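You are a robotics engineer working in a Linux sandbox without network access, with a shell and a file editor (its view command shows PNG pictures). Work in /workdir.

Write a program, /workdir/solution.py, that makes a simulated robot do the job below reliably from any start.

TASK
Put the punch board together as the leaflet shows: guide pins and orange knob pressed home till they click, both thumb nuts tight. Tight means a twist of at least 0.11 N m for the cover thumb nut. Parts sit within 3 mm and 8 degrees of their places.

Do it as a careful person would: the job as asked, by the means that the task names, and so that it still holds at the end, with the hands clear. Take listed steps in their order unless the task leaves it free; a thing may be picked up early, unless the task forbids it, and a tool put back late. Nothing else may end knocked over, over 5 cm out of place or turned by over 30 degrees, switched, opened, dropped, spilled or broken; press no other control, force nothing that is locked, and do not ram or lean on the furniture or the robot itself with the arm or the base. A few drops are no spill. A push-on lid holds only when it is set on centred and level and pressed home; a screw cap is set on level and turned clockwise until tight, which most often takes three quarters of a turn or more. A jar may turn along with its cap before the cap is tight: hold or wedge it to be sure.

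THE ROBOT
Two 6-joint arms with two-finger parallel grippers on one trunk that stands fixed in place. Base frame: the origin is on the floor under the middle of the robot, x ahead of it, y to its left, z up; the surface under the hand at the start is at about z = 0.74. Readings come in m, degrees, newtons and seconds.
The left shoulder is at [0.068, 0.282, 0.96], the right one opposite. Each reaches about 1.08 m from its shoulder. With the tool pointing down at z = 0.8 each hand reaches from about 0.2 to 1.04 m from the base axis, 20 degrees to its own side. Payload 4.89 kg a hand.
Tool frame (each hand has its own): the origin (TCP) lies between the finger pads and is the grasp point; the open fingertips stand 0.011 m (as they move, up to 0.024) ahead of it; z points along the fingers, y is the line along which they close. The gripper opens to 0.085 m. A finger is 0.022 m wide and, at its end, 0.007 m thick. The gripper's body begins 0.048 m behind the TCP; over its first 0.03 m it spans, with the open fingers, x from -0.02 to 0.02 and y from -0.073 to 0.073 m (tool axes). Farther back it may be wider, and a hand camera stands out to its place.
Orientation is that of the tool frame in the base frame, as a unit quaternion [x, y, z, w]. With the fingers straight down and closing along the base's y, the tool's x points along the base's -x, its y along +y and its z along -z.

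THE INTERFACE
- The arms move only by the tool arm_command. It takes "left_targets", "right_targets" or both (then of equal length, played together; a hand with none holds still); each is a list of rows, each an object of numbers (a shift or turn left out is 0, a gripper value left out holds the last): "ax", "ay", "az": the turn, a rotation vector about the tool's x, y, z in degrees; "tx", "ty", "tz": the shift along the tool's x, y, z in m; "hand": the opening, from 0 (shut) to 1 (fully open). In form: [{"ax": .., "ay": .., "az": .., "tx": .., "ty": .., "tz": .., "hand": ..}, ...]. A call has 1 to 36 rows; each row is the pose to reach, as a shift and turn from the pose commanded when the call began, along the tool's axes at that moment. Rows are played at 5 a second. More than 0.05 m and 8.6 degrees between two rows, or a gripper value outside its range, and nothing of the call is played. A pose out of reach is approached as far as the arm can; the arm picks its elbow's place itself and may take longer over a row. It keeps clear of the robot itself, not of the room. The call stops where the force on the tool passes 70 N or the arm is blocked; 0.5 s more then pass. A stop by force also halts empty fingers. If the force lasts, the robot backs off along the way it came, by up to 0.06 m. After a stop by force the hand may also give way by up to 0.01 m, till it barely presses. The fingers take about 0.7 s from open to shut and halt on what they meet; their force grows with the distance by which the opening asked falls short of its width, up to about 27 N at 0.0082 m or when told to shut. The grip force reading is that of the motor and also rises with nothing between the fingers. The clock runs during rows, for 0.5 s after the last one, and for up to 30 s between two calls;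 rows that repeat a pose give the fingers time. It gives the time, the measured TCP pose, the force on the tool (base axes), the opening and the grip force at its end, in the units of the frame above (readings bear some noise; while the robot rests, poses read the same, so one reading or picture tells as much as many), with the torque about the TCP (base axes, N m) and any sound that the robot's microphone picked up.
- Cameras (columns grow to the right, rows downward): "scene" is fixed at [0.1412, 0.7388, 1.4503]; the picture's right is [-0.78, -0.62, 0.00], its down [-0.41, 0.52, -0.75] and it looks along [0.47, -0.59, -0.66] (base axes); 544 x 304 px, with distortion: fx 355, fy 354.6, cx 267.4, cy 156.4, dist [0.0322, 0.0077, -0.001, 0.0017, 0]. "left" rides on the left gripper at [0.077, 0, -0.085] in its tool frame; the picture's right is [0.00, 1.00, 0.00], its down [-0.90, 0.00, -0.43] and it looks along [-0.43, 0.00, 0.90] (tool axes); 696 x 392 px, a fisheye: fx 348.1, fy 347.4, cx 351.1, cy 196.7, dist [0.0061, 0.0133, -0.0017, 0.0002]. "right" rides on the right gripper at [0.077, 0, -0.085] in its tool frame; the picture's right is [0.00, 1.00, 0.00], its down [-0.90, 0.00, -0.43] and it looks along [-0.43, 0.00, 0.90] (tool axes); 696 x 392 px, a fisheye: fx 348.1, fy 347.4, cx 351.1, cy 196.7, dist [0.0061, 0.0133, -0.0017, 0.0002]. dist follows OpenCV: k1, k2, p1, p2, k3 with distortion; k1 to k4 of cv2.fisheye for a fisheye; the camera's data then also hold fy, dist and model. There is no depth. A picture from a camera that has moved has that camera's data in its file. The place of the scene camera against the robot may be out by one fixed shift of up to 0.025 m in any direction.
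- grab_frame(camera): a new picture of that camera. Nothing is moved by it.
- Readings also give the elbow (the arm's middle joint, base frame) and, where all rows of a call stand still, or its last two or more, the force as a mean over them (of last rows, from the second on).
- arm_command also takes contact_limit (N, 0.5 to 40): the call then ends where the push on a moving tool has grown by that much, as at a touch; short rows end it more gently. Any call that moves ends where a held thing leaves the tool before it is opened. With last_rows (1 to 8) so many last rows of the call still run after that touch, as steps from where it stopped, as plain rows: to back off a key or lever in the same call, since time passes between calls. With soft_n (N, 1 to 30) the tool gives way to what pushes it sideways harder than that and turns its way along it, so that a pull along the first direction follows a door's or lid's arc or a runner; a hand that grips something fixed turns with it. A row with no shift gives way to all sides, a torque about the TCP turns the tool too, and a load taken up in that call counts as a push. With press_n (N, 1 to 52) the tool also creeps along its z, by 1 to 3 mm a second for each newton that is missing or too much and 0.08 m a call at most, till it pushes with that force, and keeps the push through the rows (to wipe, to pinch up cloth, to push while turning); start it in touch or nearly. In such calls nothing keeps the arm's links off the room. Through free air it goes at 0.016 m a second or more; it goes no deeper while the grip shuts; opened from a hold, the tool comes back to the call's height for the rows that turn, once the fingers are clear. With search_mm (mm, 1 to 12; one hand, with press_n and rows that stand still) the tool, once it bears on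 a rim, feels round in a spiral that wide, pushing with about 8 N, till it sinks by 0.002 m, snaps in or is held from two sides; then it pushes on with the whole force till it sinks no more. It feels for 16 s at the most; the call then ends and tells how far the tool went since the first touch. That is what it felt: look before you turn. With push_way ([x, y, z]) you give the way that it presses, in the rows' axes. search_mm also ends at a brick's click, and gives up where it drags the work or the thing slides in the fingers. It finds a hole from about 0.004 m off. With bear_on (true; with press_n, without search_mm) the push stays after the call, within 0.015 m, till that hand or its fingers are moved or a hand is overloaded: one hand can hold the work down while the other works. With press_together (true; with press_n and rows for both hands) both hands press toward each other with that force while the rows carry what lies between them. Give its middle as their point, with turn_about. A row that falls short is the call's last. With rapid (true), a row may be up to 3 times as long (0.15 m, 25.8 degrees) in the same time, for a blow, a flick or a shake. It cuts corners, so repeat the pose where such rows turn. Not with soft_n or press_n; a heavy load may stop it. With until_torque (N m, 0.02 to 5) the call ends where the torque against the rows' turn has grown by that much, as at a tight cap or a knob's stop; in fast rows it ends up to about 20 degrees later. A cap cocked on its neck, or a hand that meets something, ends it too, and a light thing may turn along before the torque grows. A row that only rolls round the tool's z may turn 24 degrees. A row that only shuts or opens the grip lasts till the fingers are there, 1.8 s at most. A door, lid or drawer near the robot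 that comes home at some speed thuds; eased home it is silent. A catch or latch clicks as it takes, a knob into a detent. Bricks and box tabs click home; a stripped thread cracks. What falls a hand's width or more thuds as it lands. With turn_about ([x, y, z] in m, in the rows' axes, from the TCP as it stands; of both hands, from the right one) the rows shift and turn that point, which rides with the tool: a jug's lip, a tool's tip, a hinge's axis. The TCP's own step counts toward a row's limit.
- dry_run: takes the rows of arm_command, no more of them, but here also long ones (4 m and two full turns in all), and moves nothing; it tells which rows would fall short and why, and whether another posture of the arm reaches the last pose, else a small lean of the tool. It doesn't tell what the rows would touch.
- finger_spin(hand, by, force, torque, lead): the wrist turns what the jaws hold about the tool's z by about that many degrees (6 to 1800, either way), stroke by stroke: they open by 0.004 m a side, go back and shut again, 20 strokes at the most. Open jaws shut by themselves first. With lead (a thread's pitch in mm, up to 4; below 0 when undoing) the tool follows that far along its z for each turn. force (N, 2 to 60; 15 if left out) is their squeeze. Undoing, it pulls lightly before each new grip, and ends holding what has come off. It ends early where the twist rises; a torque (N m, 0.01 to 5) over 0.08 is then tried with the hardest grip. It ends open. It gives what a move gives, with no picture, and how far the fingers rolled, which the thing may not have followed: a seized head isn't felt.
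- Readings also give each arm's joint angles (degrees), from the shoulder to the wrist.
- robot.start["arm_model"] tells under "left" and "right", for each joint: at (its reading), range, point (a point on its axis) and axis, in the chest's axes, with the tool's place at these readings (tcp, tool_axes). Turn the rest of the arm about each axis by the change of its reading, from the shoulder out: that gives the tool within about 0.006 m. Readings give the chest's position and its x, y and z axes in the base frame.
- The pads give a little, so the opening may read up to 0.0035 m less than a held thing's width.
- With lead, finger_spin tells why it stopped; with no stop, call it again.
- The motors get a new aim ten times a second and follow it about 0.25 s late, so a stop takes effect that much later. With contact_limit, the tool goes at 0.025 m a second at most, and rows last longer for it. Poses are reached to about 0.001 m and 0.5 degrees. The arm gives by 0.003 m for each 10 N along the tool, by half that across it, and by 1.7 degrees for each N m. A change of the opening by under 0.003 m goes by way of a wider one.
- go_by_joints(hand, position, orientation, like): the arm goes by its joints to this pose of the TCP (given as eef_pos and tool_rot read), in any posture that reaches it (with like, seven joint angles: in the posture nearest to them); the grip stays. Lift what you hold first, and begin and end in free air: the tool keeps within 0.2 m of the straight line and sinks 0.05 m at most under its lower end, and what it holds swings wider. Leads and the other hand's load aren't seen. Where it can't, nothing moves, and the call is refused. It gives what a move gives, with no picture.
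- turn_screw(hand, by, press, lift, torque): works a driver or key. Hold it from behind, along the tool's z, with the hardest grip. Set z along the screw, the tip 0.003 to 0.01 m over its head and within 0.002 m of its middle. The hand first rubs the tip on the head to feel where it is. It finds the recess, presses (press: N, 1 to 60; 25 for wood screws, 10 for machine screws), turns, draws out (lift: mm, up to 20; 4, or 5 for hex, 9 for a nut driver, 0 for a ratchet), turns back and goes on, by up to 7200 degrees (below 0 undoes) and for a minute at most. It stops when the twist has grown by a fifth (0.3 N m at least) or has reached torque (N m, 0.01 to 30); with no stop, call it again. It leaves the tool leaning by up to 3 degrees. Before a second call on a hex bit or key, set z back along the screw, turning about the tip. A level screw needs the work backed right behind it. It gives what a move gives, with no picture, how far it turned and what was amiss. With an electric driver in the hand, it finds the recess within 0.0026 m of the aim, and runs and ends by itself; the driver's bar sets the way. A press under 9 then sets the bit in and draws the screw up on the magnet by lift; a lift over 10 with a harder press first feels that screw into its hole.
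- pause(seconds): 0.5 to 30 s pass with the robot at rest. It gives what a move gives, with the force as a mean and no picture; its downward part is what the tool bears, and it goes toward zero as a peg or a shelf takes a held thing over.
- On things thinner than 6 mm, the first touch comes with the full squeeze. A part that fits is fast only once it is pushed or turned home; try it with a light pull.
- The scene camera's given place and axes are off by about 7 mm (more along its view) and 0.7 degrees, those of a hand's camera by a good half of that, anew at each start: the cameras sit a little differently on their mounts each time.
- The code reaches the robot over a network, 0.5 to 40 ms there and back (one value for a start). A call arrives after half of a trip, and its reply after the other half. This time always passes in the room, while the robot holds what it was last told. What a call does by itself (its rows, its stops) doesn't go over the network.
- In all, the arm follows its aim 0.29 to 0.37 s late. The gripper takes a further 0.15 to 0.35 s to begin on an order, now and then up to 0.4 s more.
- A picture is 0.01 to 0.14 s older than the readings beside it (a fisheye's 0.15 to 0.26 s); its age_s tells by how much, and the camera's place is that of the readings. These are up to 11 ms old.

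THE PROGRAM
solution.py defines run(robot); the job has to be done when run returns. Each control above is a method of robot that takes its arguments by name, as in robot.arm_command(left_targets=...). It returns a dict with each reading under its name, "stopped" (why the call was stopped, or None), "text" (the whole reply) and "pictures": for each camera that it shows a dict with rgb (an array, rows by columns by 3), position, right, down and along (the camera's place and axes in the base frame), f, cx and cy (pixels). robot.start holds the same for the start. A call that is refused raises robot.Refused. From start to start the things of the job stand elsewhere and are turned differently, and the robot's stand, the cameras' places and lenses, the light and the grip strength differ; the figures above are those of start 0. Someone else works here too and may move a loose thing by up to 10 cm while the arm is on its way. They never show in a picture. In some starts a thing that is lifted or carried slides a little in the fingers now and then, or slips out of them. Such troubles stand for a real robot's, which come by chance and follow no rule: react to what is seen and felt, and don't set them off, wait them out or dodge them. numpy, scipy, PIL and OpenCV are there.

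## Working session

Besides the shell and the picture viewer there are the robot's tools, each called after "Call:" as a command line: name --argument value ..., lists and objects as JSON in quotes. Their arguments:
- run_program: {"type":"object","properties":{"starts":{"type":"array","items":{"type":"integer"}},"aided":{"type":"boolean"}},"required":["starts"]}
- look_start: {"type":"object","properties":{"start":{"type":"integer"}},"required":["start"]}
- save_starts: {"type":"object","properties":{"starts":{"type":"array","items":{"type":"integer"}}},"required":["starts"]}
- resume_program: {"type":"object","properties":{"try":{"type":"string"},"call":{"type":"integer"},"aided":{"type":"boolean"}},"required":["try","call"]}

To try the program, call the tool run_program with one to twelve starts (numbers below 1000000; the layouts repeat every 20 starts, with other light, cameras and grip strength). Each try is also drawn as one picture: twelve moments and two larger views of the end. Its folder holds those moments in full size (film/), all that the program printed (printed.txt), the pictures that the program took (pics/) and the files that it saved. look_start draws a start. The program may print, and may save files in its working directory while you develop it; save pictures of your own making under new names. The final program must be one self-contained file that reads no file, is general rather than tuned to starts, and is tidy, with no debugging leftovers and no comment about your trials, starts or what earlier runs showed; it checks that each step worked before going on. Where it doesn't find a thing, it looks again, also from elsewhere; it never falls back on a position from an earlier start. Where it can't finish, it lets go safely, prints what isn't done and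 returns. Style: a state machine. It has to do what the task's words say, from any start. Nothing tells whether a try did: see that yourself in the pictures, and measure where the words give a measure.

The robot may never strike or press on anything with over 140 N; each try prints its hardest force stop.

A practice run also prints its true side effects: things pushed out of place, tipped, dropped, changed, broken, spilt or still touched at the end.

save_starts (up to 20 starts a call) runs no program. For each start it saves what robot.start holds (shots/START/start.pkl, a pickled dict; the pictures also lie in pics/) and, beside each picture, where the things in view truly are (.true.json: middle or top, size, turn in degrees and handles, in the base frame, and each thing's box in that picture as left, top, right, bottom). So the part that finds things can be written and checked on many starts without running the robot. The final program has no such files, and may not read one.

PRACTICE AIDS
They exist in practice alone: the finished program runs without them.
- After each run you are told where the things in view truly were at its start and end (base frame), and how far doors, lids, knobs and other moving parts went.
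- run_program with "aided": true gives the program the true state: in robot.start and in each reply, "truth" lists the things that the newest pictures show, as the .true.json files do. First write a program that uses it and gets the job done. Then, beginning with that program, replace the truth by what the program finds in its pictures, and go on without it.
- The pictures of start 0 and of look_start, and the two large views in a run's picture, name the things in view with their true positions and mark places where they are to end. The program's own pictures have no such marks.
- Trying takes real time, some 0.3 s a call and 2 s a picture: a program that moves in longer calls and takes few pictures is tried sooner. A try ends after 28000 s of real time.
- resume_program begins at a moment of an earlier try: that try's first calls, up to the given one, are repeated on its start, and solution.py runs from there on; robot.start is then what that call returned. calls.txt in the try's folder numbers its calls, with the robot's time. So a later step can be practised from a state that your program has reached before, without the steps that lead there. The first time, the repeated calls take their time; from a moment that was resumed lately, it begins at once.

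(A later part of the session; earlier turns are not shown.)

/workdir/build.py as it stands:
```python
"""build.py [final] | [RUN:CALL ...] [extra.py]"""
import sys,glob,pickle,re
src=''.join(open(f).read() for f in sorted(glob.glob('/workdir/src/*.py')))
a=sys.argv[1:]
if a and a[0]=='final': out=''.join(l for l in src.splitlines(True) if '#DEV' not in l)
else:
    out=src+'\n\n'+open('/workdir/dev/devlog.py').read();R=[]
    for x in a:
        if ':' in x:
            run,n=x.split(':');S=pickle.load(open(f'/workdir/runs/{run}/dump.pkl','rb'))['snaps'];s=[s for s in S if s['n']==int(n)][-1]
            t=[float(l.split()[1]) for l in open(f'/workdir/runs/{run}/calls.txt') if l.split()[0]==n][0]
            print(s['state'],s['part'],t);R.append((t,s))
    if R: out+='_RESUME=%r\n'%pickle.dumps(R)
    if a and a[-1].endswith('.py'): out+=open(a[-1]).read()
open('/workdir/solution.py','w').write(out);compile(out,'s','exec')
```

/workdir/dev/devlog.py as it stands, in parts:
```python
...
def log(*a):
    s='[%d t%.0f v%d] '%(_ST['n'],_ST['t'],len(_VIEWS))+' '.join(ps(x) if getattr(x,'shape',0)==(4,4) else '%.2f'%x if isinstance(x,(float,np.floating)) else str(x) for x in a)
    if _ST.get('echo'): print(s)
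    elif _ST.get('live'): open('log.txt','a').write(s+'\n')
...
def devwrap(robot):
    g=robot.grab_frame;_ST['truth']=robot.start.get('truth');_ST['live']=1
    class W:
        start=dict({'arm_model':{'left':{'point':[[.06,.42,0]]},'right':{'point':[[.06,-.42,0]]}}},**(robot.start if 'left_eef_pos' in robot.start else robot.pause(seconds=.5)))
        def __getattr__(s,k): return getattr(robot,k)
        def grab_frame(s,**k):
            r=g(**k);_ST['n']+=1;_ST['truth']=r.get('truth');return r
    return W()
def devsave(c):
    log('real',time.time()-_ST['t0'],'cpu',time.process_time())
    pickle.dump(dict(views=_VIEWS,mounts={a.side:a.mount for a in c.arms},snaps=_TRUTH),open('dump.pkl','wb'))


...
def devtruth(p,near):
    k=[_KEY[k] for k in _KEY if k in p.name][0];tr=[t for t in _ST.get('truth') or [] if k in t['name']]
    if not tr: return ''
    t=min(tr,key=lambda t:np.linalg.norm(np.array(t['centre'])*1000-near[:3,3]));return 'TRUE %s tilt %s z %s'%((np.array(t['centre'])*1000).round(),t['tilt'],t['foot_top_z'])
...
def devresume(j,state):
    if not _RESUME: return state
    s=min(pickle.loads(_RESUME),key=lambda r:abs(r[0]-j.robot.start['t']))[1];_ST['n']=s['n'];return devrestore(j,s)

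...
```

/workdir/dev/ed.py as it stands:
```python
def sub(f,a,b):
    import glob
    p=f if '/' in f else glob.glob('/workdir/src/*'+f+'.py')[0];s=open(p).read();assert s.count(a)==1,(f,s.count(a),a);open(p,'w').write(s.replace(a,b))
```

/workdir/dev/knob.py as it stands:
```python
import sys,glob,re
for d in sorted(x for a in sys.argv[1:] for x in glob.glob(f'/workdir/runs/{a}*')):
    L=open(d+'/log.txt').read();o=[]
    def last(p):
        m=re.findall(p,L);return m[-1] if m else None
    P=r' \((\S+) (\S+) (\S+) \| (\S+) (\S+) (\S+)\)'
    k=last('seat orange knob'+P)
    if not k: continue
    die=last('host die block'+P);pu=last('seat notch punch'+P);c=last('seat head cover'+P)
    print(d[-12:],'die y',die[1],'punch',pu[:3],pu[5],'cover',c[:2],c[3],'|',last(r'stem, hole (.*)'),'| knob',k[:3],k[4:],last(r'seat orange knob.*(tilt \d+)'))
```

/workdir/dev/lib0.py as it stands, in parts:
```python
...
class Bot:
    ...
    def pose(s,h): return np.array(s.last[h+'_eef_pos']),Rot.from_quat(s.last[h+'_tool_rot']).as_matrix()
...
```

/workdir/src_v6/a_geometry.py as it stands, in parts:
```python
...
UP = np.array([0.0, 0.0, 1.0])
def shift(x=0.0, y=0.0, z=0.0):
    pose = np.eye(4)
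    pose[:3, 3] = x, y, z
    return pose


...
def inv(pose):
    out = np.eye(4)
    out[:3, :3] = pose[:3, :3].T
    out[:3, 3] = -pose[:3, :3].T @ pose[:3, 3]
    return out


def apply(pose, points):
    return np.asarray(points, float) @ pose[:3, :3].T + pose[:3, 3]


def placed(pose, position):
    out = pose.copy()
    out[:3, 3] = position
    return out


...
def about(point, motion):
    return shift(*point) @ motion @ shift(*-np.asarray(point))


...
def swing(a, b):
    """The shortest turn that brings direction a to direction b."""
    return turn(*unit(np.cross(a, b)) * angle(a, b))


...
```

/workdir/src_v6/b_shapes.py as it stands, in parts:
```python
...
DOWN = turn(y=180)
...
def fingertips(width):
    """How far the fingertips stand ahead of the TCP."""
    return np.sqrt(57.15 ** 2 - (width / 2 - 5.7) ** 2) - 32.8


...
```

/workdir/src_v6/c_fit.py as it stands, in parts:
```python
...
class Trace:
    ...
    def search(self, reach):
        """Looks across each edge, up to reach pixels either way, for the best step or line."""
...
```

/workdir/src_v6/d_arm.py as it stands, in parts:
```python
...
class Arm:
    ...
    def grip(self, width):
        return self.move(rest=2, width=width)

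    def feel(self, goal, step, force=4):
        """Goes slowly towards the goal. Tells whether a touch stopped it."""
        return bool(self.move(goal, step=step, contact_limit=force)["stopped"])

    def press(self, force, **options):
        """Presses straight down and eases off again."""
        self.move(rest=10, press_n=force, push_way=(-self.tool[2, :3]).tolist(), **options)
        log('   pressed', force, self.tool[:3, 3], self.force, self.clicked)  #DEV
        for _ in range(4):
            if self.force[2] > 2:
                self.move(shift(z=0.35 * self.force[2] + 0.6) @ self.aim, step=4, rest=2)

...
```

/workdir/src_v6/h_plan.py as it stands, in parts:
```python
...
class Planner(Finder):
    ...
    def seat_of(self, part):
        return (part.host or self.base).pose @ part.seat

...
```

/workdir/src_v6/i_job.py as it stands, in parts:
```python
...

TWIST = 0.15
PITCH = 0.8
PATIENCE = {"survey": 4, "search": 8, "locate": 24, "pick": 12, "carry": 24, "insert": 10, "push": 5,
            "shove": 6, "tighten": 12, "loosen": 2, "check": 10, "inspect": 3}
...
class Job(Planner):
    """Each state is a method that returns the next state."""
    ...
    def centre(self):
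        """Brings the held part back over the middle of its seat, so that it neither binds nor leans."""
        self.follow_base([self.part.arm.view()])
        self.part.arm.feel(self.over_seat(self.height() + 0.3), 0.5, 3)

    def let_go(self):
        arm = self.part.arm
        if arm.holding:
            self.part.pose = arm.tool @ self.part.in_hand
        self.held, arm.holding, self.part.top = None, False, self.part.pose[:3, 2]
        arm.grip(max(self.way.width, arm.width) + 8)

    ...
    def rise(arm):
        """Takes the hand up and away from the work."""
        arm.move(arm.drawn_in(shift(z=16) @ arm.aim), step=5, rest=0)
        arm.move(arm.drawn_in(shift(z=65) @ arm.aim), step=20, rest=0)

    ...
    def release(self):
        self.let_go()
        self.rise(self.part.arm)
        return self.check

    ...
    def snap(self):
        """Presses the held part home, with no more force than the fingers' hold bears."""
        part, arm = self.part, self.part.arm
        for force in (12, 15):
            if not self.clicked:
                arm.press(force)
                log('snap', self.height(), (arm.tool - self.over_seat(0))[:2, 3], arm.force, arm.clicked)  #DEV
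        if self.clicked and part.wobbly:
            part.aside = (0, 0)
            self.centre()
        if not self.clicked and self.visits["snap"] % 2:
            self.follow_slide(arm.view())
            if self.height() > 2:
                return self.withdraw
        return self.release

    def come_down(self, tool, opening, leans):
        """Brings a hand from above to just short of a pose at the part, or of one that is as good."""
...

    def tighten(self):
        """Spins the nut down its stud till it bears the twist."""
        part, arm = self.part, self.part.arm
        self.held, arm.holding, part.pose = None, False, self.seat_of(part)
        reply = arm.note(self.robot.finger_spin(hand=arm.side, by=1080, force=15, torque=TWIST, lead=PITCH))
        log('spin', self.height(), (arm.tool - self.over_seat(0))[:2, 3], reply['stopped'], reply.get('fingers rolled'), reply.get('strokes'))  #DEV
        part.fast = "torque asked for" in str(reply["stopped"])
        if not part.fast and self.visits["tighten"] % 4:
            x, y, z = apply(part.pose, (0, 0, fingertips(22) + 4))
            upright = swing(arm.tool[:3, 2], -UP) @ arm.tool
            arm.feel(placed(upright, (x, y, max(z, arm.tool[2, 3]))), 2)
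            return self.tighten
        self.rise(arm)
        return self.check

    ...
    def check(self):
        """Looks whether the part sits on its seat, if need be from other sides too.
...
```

Call:
run_program --starts '[122,127]' --aided true

```text
start 122: the program ran to its end; ended at 1409 s after 515 calls; force stops 0; side effects: none; picture: runs/020_start122/film.png
truly, at the start (base frame, m): punch board base middle [0.725, 0.015, 0.772], turned 95.0 degrees; die block middle [0.532, 0.414, 0.747], turned -2.0 degrees; coil spring middle [0.65, 0.32, 0.753], turned -131.0 degrees; inch fence middle [0.844, 0.439, 0.749], turned 152.0 degrees; coil spring middle [0.692, 0.217, 0.753], turned 37.0 degrees; centimetre fence middle [0.87, 0.312, 0.745], turned 99.0 degrees; notch punch middle [0.828, -0.475, 0.751], turned 156.0 degrees; head cover middle [0.795, -0.215, 0.761], turned -80.0 degrees; brown scoring stylus middle [0.763, -0.369, 0.8], turned -90.0 degrees; guide pin middle [0.625, 0.42, 0.765], turned -90.0 degrees; guide pin middle [0.625, 0.37, 0.765], turned -90.0 degrees; cover thumb nut middle [0.59, -0.417, 0.751], turned 173.0 degrees; cover thumb nut middle [0.653, -0.475, 0.747], turned 86.0 degrees; orange push knob middle [0.532, -0.086, 0.753], turned -174.0 degrees; first punch parts board middle [0.695, 0.325, 0.749], turned -90.0 degrees; second punch parts board middle [0.678, -0.274, 0.754], turned -90.0 degrees
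truly, at the end (base frame, m): punch board base middle [0.723, 0.015, 0.772], turned 96.0 degrees; die block middle [0.679, 0.011, 0.752], turned 96.0 degrees; inch fence middle [0.677, -0.069, 0.755], turned 95.0 degrees; centimetre fence middle [0.661, 0.088, 0.755], turned 96.0 degrees; head cover middle [0.68, 0.012, 0.777], turned 95.0 degrees; brown scoring stylus middle [0.63, 0.119, 0.804], turned -44.0 degrees; cover thumb nut middle [0.664, 0.06, 0.801], turned 41.0 degrees; cover thumb nut middle [0.673, -0.04, 0.801], turned 90.0 degrees; orange push knob middle [0.686, 0.012, 0.796], turned 172.0 degrees; first punch parts board middle [0.695, 0.325, 0.749], turned -90.0 degrees; second punch parts board middle [0.677, -0.274, 0.754], turned -90.0 degrees
The punch board is put together.

start 127: the program ran to its end; ended at 1303 s after 449 calls; force stops 0; side effects: none; picture: runs/020_start127/film.png
truly, at the start (base frame, m): punch board base middle [0.736, 0.038, 0.772], turned -85.0 degrees; die block middle [0.783, 0.544, 0.747], turned 90.0 degrees; coil spring middle [0.605, 0.026, 0.747], turned 127.0 degrees; inch fence middle [0.732, 0.349, 0.751], turned 127.0 degrees; coil spring middle [0.752, 0.443, 0.753], turned 59.0 degrees; centimetre fence middle [0.557, 0.252, 0.749], turned -129.0 degrees; notch punch middle [0.557, 0.081, 0.751], turned 165.0 degrees; head cover middle [0.71, -0.217, 0.763], turned -111.0 degrees; brown scoring stylus middle [0.769, -0.369, 0.8], turned -93.0 degrees; guide pin middle [0.625, 0.42, 0.765], turned -90.0 degrees; guide pin middle [0.625, 0.37, 0.765], turned -90.0 degrees; cover thumb nut middle [0.556, -0.087, 0.747], turned 176.0 degrees; cover thumb nut middle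 [0.565, -0.187, 0.75], turned 64.0 degrees; orange push knob middle [0.527, -0.369, 0.753], turned 175.0 degrees; first punch parts board middle [0.695, 0.325, 0.749], turned -90.0 degrees; second punch parts board middle [0.688, -0.27, 0.754], turned -93.0 degrees
truly, at the end (base frame, m): punch board base middle [0.735, 0.039, 0.772], turned -84.0 degrees; die block middle [0.779, 0.044, 0.752], turned -84.0 degrees; inch fence middle [0.782, 0.123, 0.755], turned -85.0 degrees; centimetre fence middle [0.798, -0.033, 0.755], turned -84.0 degrees; head cover middle [0.78, 0.043, 0.777], turned -84.0 degrees; brown scoring stylus middle [0.829, -0.064, 0.804], turned -70.0 degrees; cover thumb nut middle [0.785, 0.095, 0.801], turned 178.0 degrees; cover thumb nut middle [0.795, -0.005, 0.801], turned 68.0 degrees; orange push knob middle [0.774, 0.043, 0.796], turned -154.0 degrees; first punch parts board middle [0.695, 0.325, 0.749], turned -90.0 degrees; second punch parts board middle [0.688, -0.27, 0.754], turned -93.0 degrees
The punch board is put together.
```

```bash
cd /workdir; python3 dev/knob.py 020; for s in 122 127; do echo; grep -E "seat (die|left guide|right guide|notch|head|orange|.*thumb)|host" runs/020_start$s/log.txt | cut -c1-200;  awk '/STATE insert orange/,/STATE next_part orange/' runs/020_start$s/log.txt | cut -c1-200; done; grep " base (" runs/020_start122/log.txt | cut -c1-80 | awk 'NR%3==0'
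```

```text
020_start122 die y 44.6 punch ('-0.8', '56.4', '15.2') 3.6 cover ('1.3', '43.9') 0.0 | [-0.42 -1.21  5.31] [ 1.41 -1.99  9.62] | knob ('-0.3', '38.7', '42.9') ('0.1', '6.3') tilt 6
020_start127 die y 44.1 punch ('0.1', '56.2', '14.7') 1.7 cover ('0.7', '44.4') -0.2 | [ 0.13 -0.77  5.75] [0.69 0.45 9.86] | knob ('0.3', '39.4', '43.7') ('-0.2', '2.9') tilt 3

[96 t203 v41]    seat die block (-0.6 43.5 4.4 | -0.1 0.1 0.2) 0.88 [ 0.79 -0.18  0.24] False TRUE [681.  10. 752.] tilt 0 z [0.745, 0.76]
[96 t203 v41]    host die block (-0.6 43.5 4.4 | -0.1 0.1 0.2) TRUE [681.  10. 752.] tilt 0 z [0.745, 0.76]
[123 t256 v47]    seat left guide pin (-13.5 55.5 9.8 | -0.1 0.1 0.7) 0.83 [0.79 0.11 0.51] False TRUE [671.  -4. 769.] tilt 0 z [0.75, 0.788]
[123 t256 v47]    host die block (-0.5 44.2 4.9 | -0.2 0.0 0.6) TRUE [681.  10. 752.] tilt 0 z [0.745, 0.76]
[149 t310 v53]    seat right guide pin (12.4 55.7 9.8 | -0.2 0.9 0.3) 0.84 [ 0.71 -0.41  0.89] False TRUE [668.  22. 769.] tilt 0 z [0.75, 0.788]
[149 t310 v53]    host die block (-0.3 44.6 5.0 | 0.0 0.0 0.7) TRUE [680.  10. 752.] tilt 0 z [0.745, 0.76]
[177 t380 v61]    host die block (-0.3 44.6 4.8 | 0.2 0.3 0.3) TRUE [680.  10. 752.] tilt 0 z [0.745, 0.76]
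[206 t451 v69]    host die block (-0.5 44.6 4.9 | 0.1 -0.2 0.8) TRUE [680.  10. 752.] tilt 0 z [0.745, 0.76]
[232 t508 v76]    seat notch punch (-0.8 56.4 15.2 | -0.1 1.0 3.6) 0.72 [ 0.1  -0.08  3.04] False TRUE [678.  10. 773.] tilt 3 z [0.754, 0.792]
[317 t701 v101]    seat head cover (1.3 43.9 20.2 | 0.0 0.2 1.0) 0.66 [1.94 0.2  0.99] False TRUE [681.  12. 777.] tilt 0 z [0.76, 0.794]
[345 t906 v107]    seat left thumb nut (-49.6 54.7 54.3 | 0.0 -2.0 -1.6) 0.62 [0.21 0.55 2.57] True TRUE [674. -40. 801.] tilt 0 z [0.794, 0.808]
[430 t1220 v134]    seat right thumb nut (49.9 54.9 53.9 | 0.0 0.5 -0.9) 0.58 [0.09 0.24 1.05] True TRUE [664.  60. 801.] tilt 0 z [0.794, 0.808]
[462 t1289 v141]    seat orange knob (0.4 39.8 44.6 | -0.1 -0.5 5.2) 0.68 [1.43 0.94 5.18] False TRUE [685.  12. 797.] tilt 4 z [0.783, 0.812]
[479 t1320 v143]    seat orange knob (-0.3 38.7 42.9 | 0.0 0.1 6.3) 0.59 [ 2.8  -0.76  6.27] True TRUE [686.  12. 796.] tilt 6 z [0.781, 0.811]
[444 t1258 v138] STATE insert orange knob
[447 t1265 v138] home 1.24 [-0.9  -0.08] [ 0.4 -0.5  2.3]
[447 t1265 v138] STATE snap orange knob
[448 t1268 v138]    pressed 12 [684.7  12.5 820.8] [ 0.06  0.49 10.68] False
[450 t1271 v138] snap 1.24 [-0.7  -0.18] [0.65 0.09 1.28] False
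[451 t1274 v138]    pressed 15 [684.5  12.4 820.6] [ 0.64  0.46 12.83] False
[454 t1278 v138] snap 1.94 [-0.8  -0.08] [ 0.25 -0.25  0.05] False
[455 t1278 v139] slide False [ 0.   -0.01 -0.5 ] [0. 0. 0.] 0.44 w 30.10 expect [684.    12.46 798.  ] TRUE [684.  12. 799.] tilt 0 z [0.786, 0.812]
[455 t1278 v139] STATE release orange knob
[458 t1283 v139] STATE check orange knob
[462 t1289 v141] base (723.2 15.5 739.9 | 95.6 0.0 0.0) 0.85
[462 t1289 v141]    seat orange knob (0.4 39.8 44.6 | -0.1 -0.5 5.2) 0.68 [1.43 0.94 5.18] False TRUE [685.  12. 797.] tilt 4 z [0.783, 0.812]
[462 t1289 v141] STATE push orange knob
[465 t1297 v141] touch [ 0.19 -0.45  1.28] [686.   11.6 834.8]
[466 t1300 v141]    pressed 16 [686.5  11.6 833.2] [-2.52  1.63 14.21] False
[470 t1306 v141]    pressed 24 [687.1  11.4 832.9] [-2.27  1.45 20.75] True
[472 t1309 v141]    aim lost [ 1.26 -0.19  5.2  -0.12 -0.09 -0.09]
[475 t1314 v141] STATE check orange knob
[479 t1320 v143] base (723.1 15.6 739.9 | 95.7 0.0 0.1) 0.85
[479 t1320 v143]    seat orange knob (-0.3 38.7 42.9 | 0.0 0.1 6.3) 0.59 [ 2.8  -0.76  6.27] True TRUE [686.  12. 796.] tilt 6 z [0.781, 0.811]
[479 t1320 v143] STATE next_part orange knob

[96 t208 v41]    seat die block (0.4 43.9 4.6 | -0.2 0.1 -0.2) 0.87 [0.46 0.04 0.33] False TRUE [779.  42. 752.] tilt 0 z [0.745, 0.76]
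[96 t208 v41]    host die block (0.4 43.9 4.6 | -0.3 0.1 -0.2) TRUE [779.  42. 752.] tilt 0 z [0.745, 0.76]
[121 t258 v47]    seat left guide pin (-12.8 54.8 9.6 | -0.3 -1.0 -0.0) 0.76 [ 0.73 -0.23  1.11] False TRUE [789.  56. 769.] tilt 0 z [0.75, 0.788]
[121 t258 v47]    host die block (-0.2 43.9 4.8 | -0.2 0.0 -0.6) TRUE [779.  42. 752.] tilt 0 z [0.745, 0.76]
[147 t315 v53]    seat right guide pin (12.5 55.0 10.3 | -0.2 -0.3 -0.1) 0.76 [0.42 0.45 0.55] False TRUE [792.  31. 769.] tilt 1 z [0.75, 0.788]
[147 t315 v53]    host die block (-0.4 44.0 5.2 | 0.1 0.3 0.2) TRUE [779.  43. 752.] tilt 0 z [0.745, 0.76]
[174 t380 v61]    host die block (-0.4 44.0 5.1 | 0.1 0.1 -0.5) TRUE [779.  43. 752.] tilt 0 z [0.745, 0.76]
[202 t450 v69]    host die block (-0.4 44.1 5.0 | 0.0 0.2 0.0) TRUE [780.  43. 752.] tilt 0 z [0.745, 0.76]
[226 t496 v76]    seat notch punch (0.1 56.2 14.7 | 0.0 0.0 1.7) 0.69 [ 0.69 -0.41  1.68] False TRUE [783.  42. 773.] tilt 1 z [0.754, 0.791]
[305 t671 v99]    seat head cover (0.7 44.4 20.9 | -0.2 -0.1 -0.6) 0.73 [0.72 0.86 0.69] False TRUE [781.  42. 777.] tilt 0 z [0.76, 0.794]
[333 t890 v105]    seat left thumb nut (-49.2 55.1 54.0 | -0.0 -2.0 0.3) 0.60 [0.55 0.27 2.05] True TRUE [785.  95. 801.] tilt 0 z [0.794, 0.808]
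[385 t1154 v123]    seat right thumb nut (49.5 55.0 54.4 | 0.0 1.8 0.1) 0.63 [0.25 0.72 1.77] True TRUE [795.  -5. 801.] tilt 0 z [0.794, 0.808]
[415 t1222 v130]    seat orange knob (0.3 39.4 43.7 | -0.0 -0.2 2.9) 0.72 [1.3  0.12 2.9 ] False TRUE [774.  43. 796.] tilt 3 z [0.782, 0.81]
[399 t1195 v127] STATE insert orange knob
[402 t1202 v127] home 1.68 [-0.19  0.49] [-0.2 -0.5  1.6]
[402 t1202 v127] STATE snap orange knob
[403 t1205 v127]    pressed 12 [775.3  43.3 820.5] [-1.61 -1.   10.42] True
[406 t1209 v127] snap 0.88 [ 0.01 -0.31] [ 0.17  0.07 -1.04] True
[407 t1209 v128] base (735.5 39.3 739.9 | -84.2 0.0 0.0) 0.88
[408 t1211 v128] STATE release orange knob
[411 t1216 v128] STATE check orange knob
[415 t1222 v130] base (735.4 39.3 739.9 | -84.2 0.0 0.0) 0.89
[415 t1222 v130]    seat orange knob (0.3 39.4 43.7 | -0.0 -0.2 2.9) 0.72 [1.3  0.12 2.9 ] False TRUE [774.  43. 796.] tilt 3 z [0.782, 0.81]
[415 t1222 v130] STATE next_part orange knob
[110 t233 v45] base (724.6 14.7 739.9 | 95.2 0.0 0.0) 0.84
[149 t310 v53] base (724.6 14.5 739.9 | 95.3 0.0 0.0) 0.82
[196 t431 v67] base (725.0 14.4 739.9 | 95.3 0.0 0.0) 0.85
[232 t508 v76] base (724.8 14.9 739.9 | 95.5 0.0 0.0) 0.85
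[277 t606 v90] base (724.7 14.5 739.9 | 95.2 0.0 0.0) 0.84
[317 t701 v101] base (724.8 14.6 739.9 | 95.4 0.0 0.0) 0.86
[416 t1047 v132] base (724.4 15.3 739.9 | 95.4 0.0 0.0) 0.85
[462 t1289 v141] base (723.2 15.5 739.9 | 95.6 0.0 0.0) 0.85
[504 t1380 v149] base (723.5 15.8 739.9 | 95.8 0.0 0.0) 0.84
```

```bash
cd /workdir; ls runs | sed 's/_start.*//' | uniq -c | tr '\n' ' '; cat > tmp/snaps.py <<'E'
import glob,re
for d in sorted(glob.glob('runs/*/log.txt')):
    L=open(d).read().split('\n');cur=None;out={}
    for l in L:
        m=re.search(r'STATE (\w+) (.*)',l)
        if m: cur=m.groups();continue
        if cur and cur[0] in('snap','push','insert') and ('knob' in cur[1] or 'pin' in cur[1]):
            m=re.search(r'pressed (\d+) \[(.*?)\] \[(.*?)\] (\w+)',l)
            if m: out.setdefault(cur[1].split()[0],[]).append('%s%s:%.1f%s'%(cur[0][0],m[1],float(m[2].split()[2]),'*' if m[4]=='True' else ''))
    k=[l for l in L if 'seat orange' in l]
    if k: print(d[5:-8],' '.join(out.get('orange',[])),re.search(r'\[([^\]t]*)\] (False|True)',k[-1])[1],'| pins',' '.join(x.split(':')[0]+'*'*('*' in x) for x in out.get('left',[])+out.get('right',[])))
E
python3 tmp/snaps.py
```

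```text
      1 002       1 003       1 004       1 005       8 006       1 007       1 008      12 009       8 013       8 015      10 016      10 017      10 018      10 019       2 020 Traceback (most recent call last):
  File "/workdir/tmp/snaps.py", line 11, in <module>
    if k: print(d[5:-8],' '.join(out.get('orange',[])),re.search(r'\[([^\]t]*)\] (False|True)',k[-1])[1],'| pins',' '.join(x.split(':')[0]+'*'*('*' in x) for x in out.get('left',[])+out.get('right',[])))
                                                       ~~~~~~~~~~~~~~~~~~~~~~~~~~~~~~~~~~~~~~~~~~~~~~^^^
TypeError: 'NoneType' object is not subscriptable
```

```bash
cd /workdir; sed -i "s#runs/\*/log.txt#runs/0[12]*/log.txt#" tmp/snaps.py; python3 tmp/snaps.py
```

```text
Traceback (most recent call last):
  File "/workdir/tmp/snaps.py", line 11, in <module>
    if k: print(d[5:-8],' '.join(out.get('orange',[])),re.search(r'\[([^\]t]*)\] (False|True)',k[-1])[1],'| pins',' '.join(x.split(':')[0]+'*'*('*' in x) for x in out.get('left',[])+out.get('right',[])))
                                                       ~~~~~~~~~~~~~~~~~~~~~~~~~~~~~~~~~~~~~~~~~~~~~~^^^
TypeError: 'NoneType' object is not subscriptable
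```

```bash
cd /workdir; python3 - <<'E'
s=open('tmp/snaps.py').read()
s=s.replace("re.search(r'\\[([^\\]t]*)\\] (False|True)',k[-1])[1]","k[-1].split(') ')[1].split('TRUE')[0]")
open('tmp/snaps.py','w').write(s)
E
python3 tmp/snaps.py
```

```text
013_start41 s12:824.3* 0.74 0.63 1.51 True  | pins s12* s12*
013_start51 s12:820.1* 0.66 0.61 2.18 True  | pins s12* s12*
015_start60 i9:827.1 s12:826.1 s15:825.6 i9:825.9 s12:825.5 s15:825.2 i9:828.4 s12:827.8 s15:827.5 i9:828.1 s12:827.5 s15:827.5 i9:829.5 s12:828.6 s15:827.9 i9:826.3 s12:825.5 s15:825.2 i9:827.7 s12:825.5 s15:824.1 i9:824.7 s12:824.0 s15:823.5 0.28 [ 0.46 -0.54  8.11] False  | pins i9* s12*
015_start62 s12:820.6* 0.66 [1.17 0.28 1.93] False  | pins s12* s12*
015_start64 i9:821.2* 0.68 [0.56 0.49 1.08] False  | pins s12* s12*
015_start70 s12:820.6* 0.67 [0.28 0.36 0.34] False  | pins s12* s12*
015_start72 s12:820.8* 0.63 [0.79 1.   0.76] False  | pins s12* s12*
015_start76 s12:823.0 s15:820.0* 0.67 [0.35 0.93 1.01] False  | pins s12* s12*
015_start77 i9:828.7 s12:830.0 s15:829.6 i9:829.8 s12:828.9 s15:828.8 i9:827.7 s12:826.5 s15:826.1 i9:827.8 s12:825.1 s15:825.0 i9:826.7 s12:826.5 s15:826.2 i9:827.1 s12:825.4 s15:825.2 i9:826.8 s12:826.4 s15:826.1 i9:826.7 s12:825.4 s15:825.2 i9:826.7 s12:825.8 s15:825.5 i9:825.9 s12:825.5 s15:825.4 0.27 [1.12 0.66 3.4 ] False  | pins s12* s12*
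015_start78 i9:824.0 s12:823.3 s15:823.3 i9:824.2 s12:823.5 s15:823.4 p16:833.1* 0.62 [2.19 0.75 0.82] True  | pins s12* s12*
016_start63 s12:819.7 s15:819.6 p16:832.9* 0.69 [ 2.55 -0.83  4.49] True  | pins s12* s12*
016_start65 s12:820.7 s15:820.1* 0.69 [ 1.26 -0.48  3.87] False  | pins s12* s12*
016_start66 s12:820.3 s15:820.1 p16:833.3* 0.65 [ 2.87 -0.73  5.77] True  | pins s12* s12*
016_start68 s12:820.3* 0.70 [ 2.65 -0.47  4.2 ] False  | pins s12* s12*
016_start73 s12:822.3* 0.68 [ 1.62 -0.25  2.71] False  | pins s12* s12*
016_start74 s12:820.4 0.66 [ 2.59 -0.72  5.81] False  | pins s12* s12*
016_start75 s12:821.0 s15:820.8* 0.68 [ 1.47 -0.3   4.85] False  | pins s12* s12*
016_start79 s12:820.9* 0.68 [ 1.87 -0.15  4.29] False  | pins s12* s12*
016_start97 s12:821.5 s15:820.6* 0.66 [ 1.8  -0.51  4.16] False  | pins s12* s12*
017_start100 s12:819.7* 0.59 [ 1.33 -0.3   4.25] False  | pins s12* s12*
017_start101 s12:820.2* 0.71 [ 1.91 -0.12  3.72] False  | pins s12* s12*
017_start103 s12:821.4* 0.65 [2.   0.06 3.98] False  | pins s12* s12*
017_start105 s12:820.1 s15:820.1 s12:820.2* 0.67 [ 3.06 -0.35  4.68] False  | pins s12 s15 p16 p24 p32 p40 s12*
017_start107 s12:820.3* 0.64 [ 2.41 -0.08  4.31] False  | pins s12* s12*
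017_start108 s12:820.1* 0.69 [ 1.91 -0.38  3.99] False  | pins s12* s12*
017_start109 s12:820.8* 0.72 [ 1.55 -0.18  3.05] False  | pins s12* s12*
018_start110 s12:819.5* 0.67 [ 1.9  -0.2   4.16] False  | pins s12* s12*
018_start111 s12:818.5* 0.67 [2.07 0.02 3.62] False  | pins s12* s12*
018_start112 s12:820.1* 0.66 [1.63 0.33 3.59] False  | pins i9 s12 s15 p16* i9*
018_start113 s12:822.6* 0.69 [ 2.   -0.64  2.6 ] False  | pins s12* s12*
018_start114 s12:821.2 s15:819.9* 0.65 [ 1.53 -0.12  4.28] False  | pins s12* i9*
018_start115 s12:821.7 s15:821.6 p16:832.7* 0.61 [ 2.83 -1.72  4.63] True  | pins s12* s12 s15 p16 p24 p32 p40 s12*
018_start116 s12:820.1* 0.67 [ 1.92 -0.29  4.09] False  | pins s12* s12*
018_start117 s12:822.5 s15:822.4 p16:834.1* 0.58 [ 2.25 -0.72  4.55] True  | pins s12* s12*
018_start118 s12:820.6* 0.69 [ 1.79 -0.51  3.14] False  | pins s12* s12*
018_start119 s12:819.9* 0.68 [1.45 0.09 3.64] False  | pins s12* s12*
020_start122 s12:820.8 s15:820.6 p16:833.2 p24:832.9* 0.59 [ 2.8  -0.76  6.27] True  | pins s12* s12*
020_start127 s12:820.5* 0.72 [1.3  0.12 2.9 ] False  | pins s12* s12*
```

```bash
cd /workdir; cat dev/hidden.py; python3 dev/hidden.py 018 020 | cut -c1-250; grep -h -E "seat (left|right) spring" runs/01[678]*/log.txt runs/020*/log.txt | sed 's/.*seat //' | cut -c1-100 | awk '{print $1,$3,$4,$5,$10,$11,$12,$13,$14}' | column -c 200 | head -50
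```

```text
import sys,glob,pickle,numpy as np
for r in sorted(glob.glob(f'/workdir/runs/{sys.argv[1]}*/dump.pkl')):
    D=pickle.load(open(r,'rb'));S=D['snaps'];c=[s for s in S if s['part']==8 and s['state']=='insert'][0];B=c['things'][0]['pose'];o={}
    for v in D['views'][:c['v']]:
        for t in v['truth'] or []:
            p=np.linalg.inv(B)@np.r_[np.array(t['centre'])*1000,1]
            if abs(p[0])<20 and abs(p[1]-52)<14 and any(k in t['name'] for k in('spring','guide','notch')): o[t['name'][:5],int(np.round(p[0]/13))]='(%.0f %.0f %.0f T%d)'%(*p[:3],t['tilt'])
    print(r.split('/')[-2],*['%s%s'%(k[0],o[k]) for k in sorted(o)])
018_start110 coil (-12 55 27 T2) coil (13 56 27 T2) guide(-12 55 29 T1) guide(13 56 29 T1) notch(-0 46 33 T3)
018_start111 coil (-13 54 27 T2) coil (13 55 27 T2) guide(-14 56 29 T1) guide(13 55 29 T1) notch(-1 47 33 T3)
018_start112 coil (-13 55 27 T1) coil (13 56 27 T1) guide(-13 55 29 T1) guide(13 55 29 T1) notch(1 47 33 T2)
018_start113 coil (-14 55 27 T2) coil (13 55 27 T2) guide(-13 55 29 T1) guide(13 55 29 T0) notch(-1 46 33 T3)
018_start114 coil (-13 55 27 T2) coil (13 55 27 T1) guide(-12 55 29 T1) guide(14 55 29 T1) notch(0 47 33 T3)
018_start115 coil (-12 55 27 T2) coil (14 55 27 T1) guide(-12 55 29 T1) guide(14 55 29 T0) notch(0 47 33 T2)
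018_start116 coil (-12 56 27 T2) coil (13 56 27 T2) guide(-13 55 29 T1) guide(13 56 29 T1) notch(0 47 33 T4)
018_start117 coil (-14 55 27 T1) coil (13 56 27 T1) guide(-13 56 29 T1) guide(13 55 29 T1) notch(1 47 33 T2)
018_start118 coil (-13 55 27 T1) coil (13 55 27 T1) guide(-13 55 29 T1) guide(13 55 29 T1) notch(1 47 33 T2)
018_start119 coil (-13 55 27 T1) coil (13 56 27 T1) guide(-13 55 29 T1) guide(13 56 29 T1) notch(-0 47 33 T2)bash: column: command not found
```

```bash
cd /workdir; cat dev/ed.py; sed -n 1,110p src/a_geometry.py; grep -n "STATE.*orange" runs/020_start122/log.txt runs/017_start105/log.txt runs/016_start68/log.txt | cut -c1-100
```

```text
def sub(f,a,b):
    import glob
    p=f if '/' in f else glob.glob('/workdir/src/*'+f+'.py')[0];s=open(p).read();assert s.count(a)==1,(f,s.count(a),a);open(p,'w').write(s.replace(a,b))
"""Puts the punch board together as its leaflet shows.

The hand cameras survey the table, and each thing is found by fitting its shape to the pictures. A state machine
(Job) then takes the parts in the leaflet's order: locate, pick, grasp, carry, insert by touch, press till it clicks
or spin till it is tight, and check. A part that has been moved or has slipped is looked for and taken anew.
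"""

import re
from collections import Counter, namedtuple
from functools import cache, cached_property
from itertools import islice, product

import cv2
import numpy as np
from scipy import ndimage
from scipy.spatial import cKDTree
from scipy.spatial.transform import Rotation

# ---------------------------------------------------------------- geometry
# Lengths are in mm, angles in degrees, poses are 4 x 4 matrices.

UP = np.array([0.0, 0.0, 1.0])


def shift(x=0.0, y=0.0, z=0.0):
    pose = np.eye(4)
    pose[:3, 3] = x, y, z
    return pose


def turn(x=0.0, y=0.0, z=0.0):
    pose = np.eye(4)
    pose[:3, :3] = cv2.Rodrigues(np.radians([x, y, z]))[0]
    return pose


def inv(pose):
    out = np.eye(4)
    out[:3, :3] = pose[:3, :3].T
    out[:3, 3] = -pose[:3, :3].T @ pose[:3, 3]
    return out


def apply(pose, points):
    return np.asarray(points, float) @ pose[:3, :3].T + pose[:3, 3]


def placed(pose, position):
    out = pose.copy()
    out[:3, 3] = position
    return out


def nudge(step):
    return shift(*step[:3]) @ turn(*step[3:6])


def turn_of(pose):
    return Rotation.from_matrix(pose[:3, :3]).as_rotvec(degrees=True)


def gap(a, b):
    """The distance and the angle between two poses."""
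    return np.linalg.norm(a[:3, 3] - b[:3, 3]), np.linalg.norm(turn_of(inv(a) @ b))


def unit(vectors):
    return vectors / (np.linalg.norm(vectors, axis=-1, keepdims=True) + 1e-12)


def angle(a, b):
    return np.degrees(np.arccos(np.clip(unit(a) @ unit(b), -1, 1)))


def heading(vector):
    return np.degrees(np.arctan2(vector[1], vector[0]))


def about(point, motion):
    return shift(*point) @ motion @ shift(*-np.asarray(point))


def wrap(degrees):
    return (degrees + 180) % 360 - 180


def swing(a, b):
    """The shortest turn that brings direction a to direction b."""
    return turn(*unit(np.cross(a, b)) * angle(a, b))


class View:
    """A picture, with the pose and the lens of its camera."""

    def __init__(self, picture, camera):
        self.rgb, self.given = picture["rgb"], camera
        self.lens = np.array([picture["f"], picture.get("fy", picture["f"]), picture["cx"], picture["cy"]])
        self.dist = np.array(picture["dist"], float)
        self.blind = np.zeros(self.rgb.shape[:2], np.uint8)
        self.correct(np.zeros(10))

    def correct(self, mount):
        """Takes over a calibration: shift, turn, focal length, centre and distortion."""
        self.pose = self.given @ nudge(mount)
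        self.eye = self.pose[:3, 3]
        self.focal = self.lens[:2] * (1 + mount[6] / 100)
        self.centre = self.lens[2:] + mount[7:9]
        self.k = self.dist[:4] + [mount[9] / 100, 0, 0, 0]

    def stretch(self, theta):
runs/020_start122/log.txt:360:[430 t1220 v134] STATE locate orange knob
runs/020_start122/log.txt:365:[434 t1229 v136] STATE pick orange knob
runs/020_start122/log.txt:369:[439 t1247 v137] STATE grasp orange knob
runs/020_start122/log.txt:371:[441 t1251 v137] STATE carry orange knob
runs/020_start122/log.txt:375:[444 t1258 v138] STATE insert orange knob
runs/020_start122/log.txt:377:[447 t1265 v138] STATE snap orange knob
runs/020_start122/log.txt:383:[455 t1278 v139] STATE release orange knob
runs/020_start122/log.txt:384:[458 t1283 v139] STATE check orange knob
runs/020_start122/log.txt:387:[462 t1289 v141] STATE push orange knob
runs/020_start122/log.txt:392:[475 t1314 v141] STATE check orange knob
runs/020_start122/log.txt:395:[479 t1320 v143] STATE next_part orange knob
runs/017_start105/log.txt:436:[538 t1403 v165] STATE locate orange knob
runs/017_start105/log.txt:441:[543 t1415 v167] STATE pick orange knob
runs/017_start105/log.txt:445:[548 t1434 v168] STATE grasp orange knob
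runs/017_start105/log.txt:447:[550 t1437 v168] STATE carry orange knob
runs/017_start105/log.txt:451:[553 t1444 v169] STATE insert orange knob
runs/017_start105/log.txt:453:[556 t1451 v169] STATE snap orange knob
runs/017_start105/log.txt:459:[564 t1463 v170] STATE release orange knob
runs/017_start105/log.txt:460:[567 t1469 v170] STATE check orange knob
runs/017_start105/log.txt:465:[575 t1482 v174] STATE search orange knob
runs/017_start105/log.txt:468:[587 t1499 v180] STATE check orange knob
runs/017_start105/log.txt:473:[595 t1519 v184] STATE search orange knob
runs/017_start105/log.txt:478:[607 t1535 v190] STATE locate orange knob
runs/017_start105/log.txt:484:[615 t1554 v194] STATE pick orange knob
runs/017_start105/log.txt:488:[620 t1583 v195] STATE grasp orange knob
runs/017_start105/log.txt:490:[622 t1587 v195] STATE carry orange knob
runs/017_start105/log.txt:494:[625 t1590 v196] STATE insert orange knob
runs/017_start105/log.txt:496:[628 t1597 v196] STATE snap orange knob
runs/017_start105/log.txt:500:[633 t1605 v197] STATE release orange knob
runs/017_start105/log.txt:501:[636 t1610 v197] STATE check orange knob
runs/017_start105/log.txt:506:[644 t1623 v201] STATE next_part orange knob
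runs/016_start68/log.txt:428:[512 t1381 v171] STATE locate orange knob
runs/016_start68/log.txt:433:[516 t1392 v173] STATE pick orange knob
runs/016_start68/log.txt:437:[520 t1404 v174] STATE grasp orange knob
runs/016_start68/log.txt:439:[522 t1408 v174] STATE carry orange knob
runs/016_start68/log.txt:443:[525 t1416 v175] STATE insert orange knob
runs/016_start68/log.txt:445:[528 t1423 v175] STATE snap orange knob
runs/016_start68/log.txt:449:[533 t1430 v176] STATE release orange knob
runs/016_start68/log.txt:450:[536 t1435 v176] STATE check orange knob
runs/016_start68/log.txt:453:[540 t1440 v178] STATE next_part orange knob
```

```bash
cd /workdir; python3 - <<'E'
exec(open('dev/ed.py').read())
sub('job','''    def let_go(self):
''','''    def set_upright(self):
        """Draws the punch by its knob back and then forward against the guide pins, so that it can't sag."""
        for y in _UPRIGHT:
            self.part.aside = (0, y)
            self.centre()
            log('   upright', y, (inv(self.seat_of(self.part)) @ self.part.arm.tool @ self.part.in_hand), self.part.arm.force, devtruth(self.part, self.part.pose))  #DEV

    def let_go(self):
''')
sub('job','''        if self.clicked and part.wobbly:
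            part.aside = (0, 0)
            self.centre()
''','''        if self.clicked and isinstance(part, Knob):
            self.set_upright()
''')
sub('job','''    def tighten(self):
''','''    def straighten(self):
        """Takes hold of the knob again, if pressing it home has left the punch under it cocked."""
        part, width = self.part, self.part.grips[0].width
        middle, lean = apply(part.pose, (0, 0, part.floor + 2 + fingertips(width))), swing(UP, part.pose[:3, 2])
        arm, tool = self.come_down(shift(*middle) @ DOWN, width + 14, (0,))
        arm.feel(about(middle, lean) @ tool, 2)
        arm.grip(width - 11)
        self.spin = np.eye(4)
        part.in_hand = inv(arm.tool) @ placed(lean @ self.seat_of(part), part.pose[:3, 3])
        self.set_upright()
        return self.release

    def tighten(self):
''')
sub('job','TWIST = 0.15\n','TWIST = 0.15\n_UPRIGHT = [1.5, -0.6]\n')
E
cat > dev/x3.py <<'E'

def run(robot):
    robot = devwrap(robot);cv2.setNumThreads(1)
    job = Job(robot);state = devresume(job, None);part=job.part
    for a in job.arms: a.clicked=True
    def chk(tag):
        part.done=False;job.visits.clear();log('=====',tag);job.check();part.done=False
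    chk('start')
    for v in ([0],[1.5,-0.6],[1.5,0],[-0.8],[1.5,-1.2],[1.0]):
        _UPRIGHT[:]=v
        job.straighten();job.release();chk(str(v))
        top = shift(*apply(part.pose, (0, 0, 25)))
        arm, tool = job.come_down(top @ DOWN @ shift(0, 0, -fingertips(0)), 0, (0, -8, -18))
        arm.feel(shift(z=-8) @ tool, 1, 3);arm.press(16);job.rise(arm);chk('pushed')
    devsave(job)
E
python3 build.py 020_start122:475 017_start105:636 dev/x3.py
```

```text
check 11 1313.9
check 11 1609.7
```

Call:
resume_program --try "020_start122" --call 475 --aided true

```text
start 122: the program ran to its end; ended at 1623 s after 161 calls; force stops 0; side effects: none; picture: runs/021_start122/film.png
truly, at the start (base frame, m): punch board base middle [0.725, 0.015, 0.772], turned 95.0 degrees; die block middle [0.532, 0.414, 0.747], turned -2.0 degrees; coil spring middle [0.65, 0.32, 0.753], turned -131.0 degrees; inch fence middle [0.844, 0.439, 0.749], turned 152.0 degrees; coil spring middle [0.692, 0.217, 0.753], turned 37.0 degrees; centimetre fence middle [0.87, 0.312, 0.745], turned 99.0 degrees; notch punch middle [0.828, -0.475, 0.751], turned 156.0 degrees; head cover middle [0.795, -0.215, 0.761], turned -80.0 degrees; brown scoring stylus middle [0.763, -0.369, 0.8], turned -90.0 degrees; guide pin middle [0.625, 0.42, 0.765], turned -90.0 degrees; guide pin middle [0.625, 0.37, 0.765], turned -90.0 degrees; cover thumb nut middle [0.59, -0.417, 0.751], turned 173.0 degrees; cover thumb nut middle [0.653, -0.475, 0.747], turned 86.0 degrees; orange push knob middle [0.532, -0.086, 0.753], turned -174.0 degrees; first punch parts board middle [0.695, 0.325, 0.749], turned -90.0 degrees; second punch parts board middle [0.678, -0.274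, 0.754], turned -90.0 degrees
truly, at the end (base frame, m): punch board base middle [0.723, 0.015, 0.772], turned 96.0 degrees; die block middle [0.679, 0.01, 0.752], turned 96.0 degrees; inch fence middle [0.677, -0.069, 0.755], turned 95.0 degrees; centimetre fence middle [0.661, 0.087, 0.755], turned 96.0 degrees; notch punch middle [0.678, 0.01, 0.772], turned 96.0 degrees; head cover middle [0.68, 0.012, 0.777], turned 95.0 degrees; brown scoring stylus middle [0.763, -0.369, 0.8], turned -90.0 degrees; cover thumb nut middle [0.664, 0.06, 0.801], turned 41.0 degrees; cover thumb nut middle [0.673, -0.04, 0.801], turned 90.0 degrees; orange push knob middle [0.686, 0.011, 0.796], turned 172.0 degrees; punch board leaflet middle [1.011, 0.005, 0.873], turned -96.0 degrees; second punch parts board middle [0.678, -0.274, 0.754], turned -90.0 degrees; first punch parts board middle [0.695, 0.325, 0.749], turned -90.0 degrees
```

```bash
cd /workdir; d=$(ls -d runs/* | tail -1); echo $d; grep -E "=====|seat|upright" $d/log.txt | cut -c1-190
```

```text
runs/021_start122
[475 t1314 v0] ===== start
[479 t1321 v2]    seat orange knob (-0.1 38.5 42.9 | 0.2 -0.1 5.7) 0.59 [ 2.89 -0.74  5.74] True TRUE [686.  12. 796.] tilt 6 z [0.781, 0.811]
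[485 t1333 v3]    upright 0 (0.2 -1.1 -0.2 | 0.1 -0.1 3.5) [0.  3.1 3.1] TRUE [685.  11. 796.] tilt 4 z [0.782, 0.81]
[488 t1338 v3] ===== [0]
[492 t1344 v5]    seat orange knob (-0.4 39.3 43.5 | 0.1 0.3 5.1) 0.60 [ 1.91 -0.14  5.16] True TRUE [685.  11. 796.] tilt 4 z [0.782, 0.81]
[500 t1363 v5] ===== pushed
[504 t1370 v7]    seat orange knob (-0.3 38.5 43.0 | 0.3 0.2 6.0) 0.61 [ 2.97 -0.68  6.04] True TRUE [686.  12. 796.] tilt 6 z [0.781, 0.811]
[510 t1383 v8]    upright 1.50 (0.1 -0.6 -0.2 | 0.1 -0.0 4.1) [-0.5  1.2  1.5] TRUE [685.  11. 796.] tilt 4 z [0.782, 0.81]
[512 t1384 v9]    upright -0.60 (-0.2 -0.6 -0.1 | 0.2 0.0 3.4) [-1.4  3.   2.5] TRUE [684.  11. 797.] tilt 2 z [0.783, 0.81]
[515 t1389 v9] ===== [1.5, -0.6]
[519 t1395 v11]    seat orange knob (-0.4 39.6 43.7 | 0.0 -0.2 5.4) 0.59 [1.74 0.04 5.38] True TRUE [685.  11. 796.] tilt 4 z [0.782, 0.81]
[527 t1414 v11] ===== pushed
[531 t1420 v13]    seat orange knob (-0.5 38.5 43.3 | 0.1 0.5 6.4) 0.59 [ 3.04 -0.35  6.42] True TRUE [686.  12. 796.] tilt 6 z [0.781, 0.811]
[537 t1434 v14]    upright 1.50 (0.1 -0.4 0.4 | 0.3 0.5 3.4) [0.7 0.4 2.4] TRUE [685.  11. 796.] tilt 4 z [0.782, 0.81]
[539 t1435 v15]    upright 0 (-0.3 -0.3 0.5 | 0.1 0.4 3.1) [1.3 0.5 3.8] TRUE [683.  11. 797.] tilt 1 z [0.784, 0.81]
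[542 t1440 v15] ===== [1.5, 0]
[546 t1446 v17]    seat orange knob (-0.5 39.4 43.2 | 0.1 0.4 5.3) 0.59 [ 1.9  -0.42  5.31] True TRUE [685.  11. 796.] tilt 4 z [0.782, 0.81]
[555 t1466 v17] ===== pushed
[559 t1472 v19]    seat orange knob (-0.6 38.4 42.7 | 0.2 0.6 6.0) 0.64 [ 3.03 -1.01  6.03] True TRUE [686.  12. 796.] tilt 6 z [0.781, 0.811]
[565 t1485 v20]    upright -0.80 (-0.6 -1.6 0.0 | 0.0 0.2 2.2) [-0.9  0.9  3.4] TRUE [686.  11. 796.] tilt 5 z [0.782, 0.81]
[568 t1490 v20] ===== [-0.8]
[572 t1496 v22]    seat orange knob (-0.4 38.6 43.0 | 0.0 0.1 6.4) 0.62 [ 2.88 -0.7   6.37] True TRUE [686.  11. 796.] tilt 6 z [0.781, 0.811]
[580 t1515 v22] ===== pushed
[584 t1522 v24]    seat orange knob (-0.7 38.6 42.8 | 0.0 0.1 6.7) 0.64 [ 2.99 -0.91  6.68] True TRUE [687.  11. 796.] tilt 6 z [0.781, 0.811]
[590 t1536 v25]    upright 1.50 (-0.2 -0.1 0.6 | 0.1 -0.0 0.3) [0.1 0.8 0. ] TRUE [686.  11. 796.] tilt 5 z [0.781, 0.81]
[592 t1538 v26]    upright -1.20 (-0.2 -0.7 0.8 | 0.1 0.0 0.4) [-0.5 -0.3 -0.3] TRUE [683.  11. 797.] tilt 1 z [0.784, 0.811]
[595 t1543 v26] ===== [1.5, -1.2]
[599 t1549 v28]    seat orange knob (-0.3 39.4 43.4 | 0.1 0.1 5.3) 0.60 [ 1.87 -0.3   5.3 ] True TRUE [685.  11. 796.] tilt 4 z [0.782, 0.81]
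[607 t1568 v28] ===== pushed
[611 t1574 v30]    seat orange knob (0.1 38.5 42.7 | 0.0 -0.2 6.0) 0.60 [ 2.93 -1.01  6.02] True TRUE [686.  12. 796.] tilt 6 z [0.781, 0.811]
[617 t1587 v31]    upright 1.00 (0.0 -0.9 -0.6 | -0.1 -0.3 3.6) [ 0.7 -0.1  3.2] TRUE [686.  12. 796.] tilt 5 z [0.782, 0.81]
[620 t1592 v31] ===== [1.0]
[624 t1598 v33]    seat orange knob (-0.8 38.5 42.8 | 0.0 0.6 5.3) 0.61 [ 2.83 -0.82  5.38] True TRUE [686.  11. 796.] tilt 5 z [0.781, 0.811]
[632 t1616 v33] ===== pushed
[636 t1623 v35]    seat orange knob (-0.3 38.4 43.3 | -0.0 -0.4 6.0) 0.58 [ 3.05 -0.4   5.99] True TRUE [686.  11. 796.] tilt 6 z [0.781, 0.811]
```

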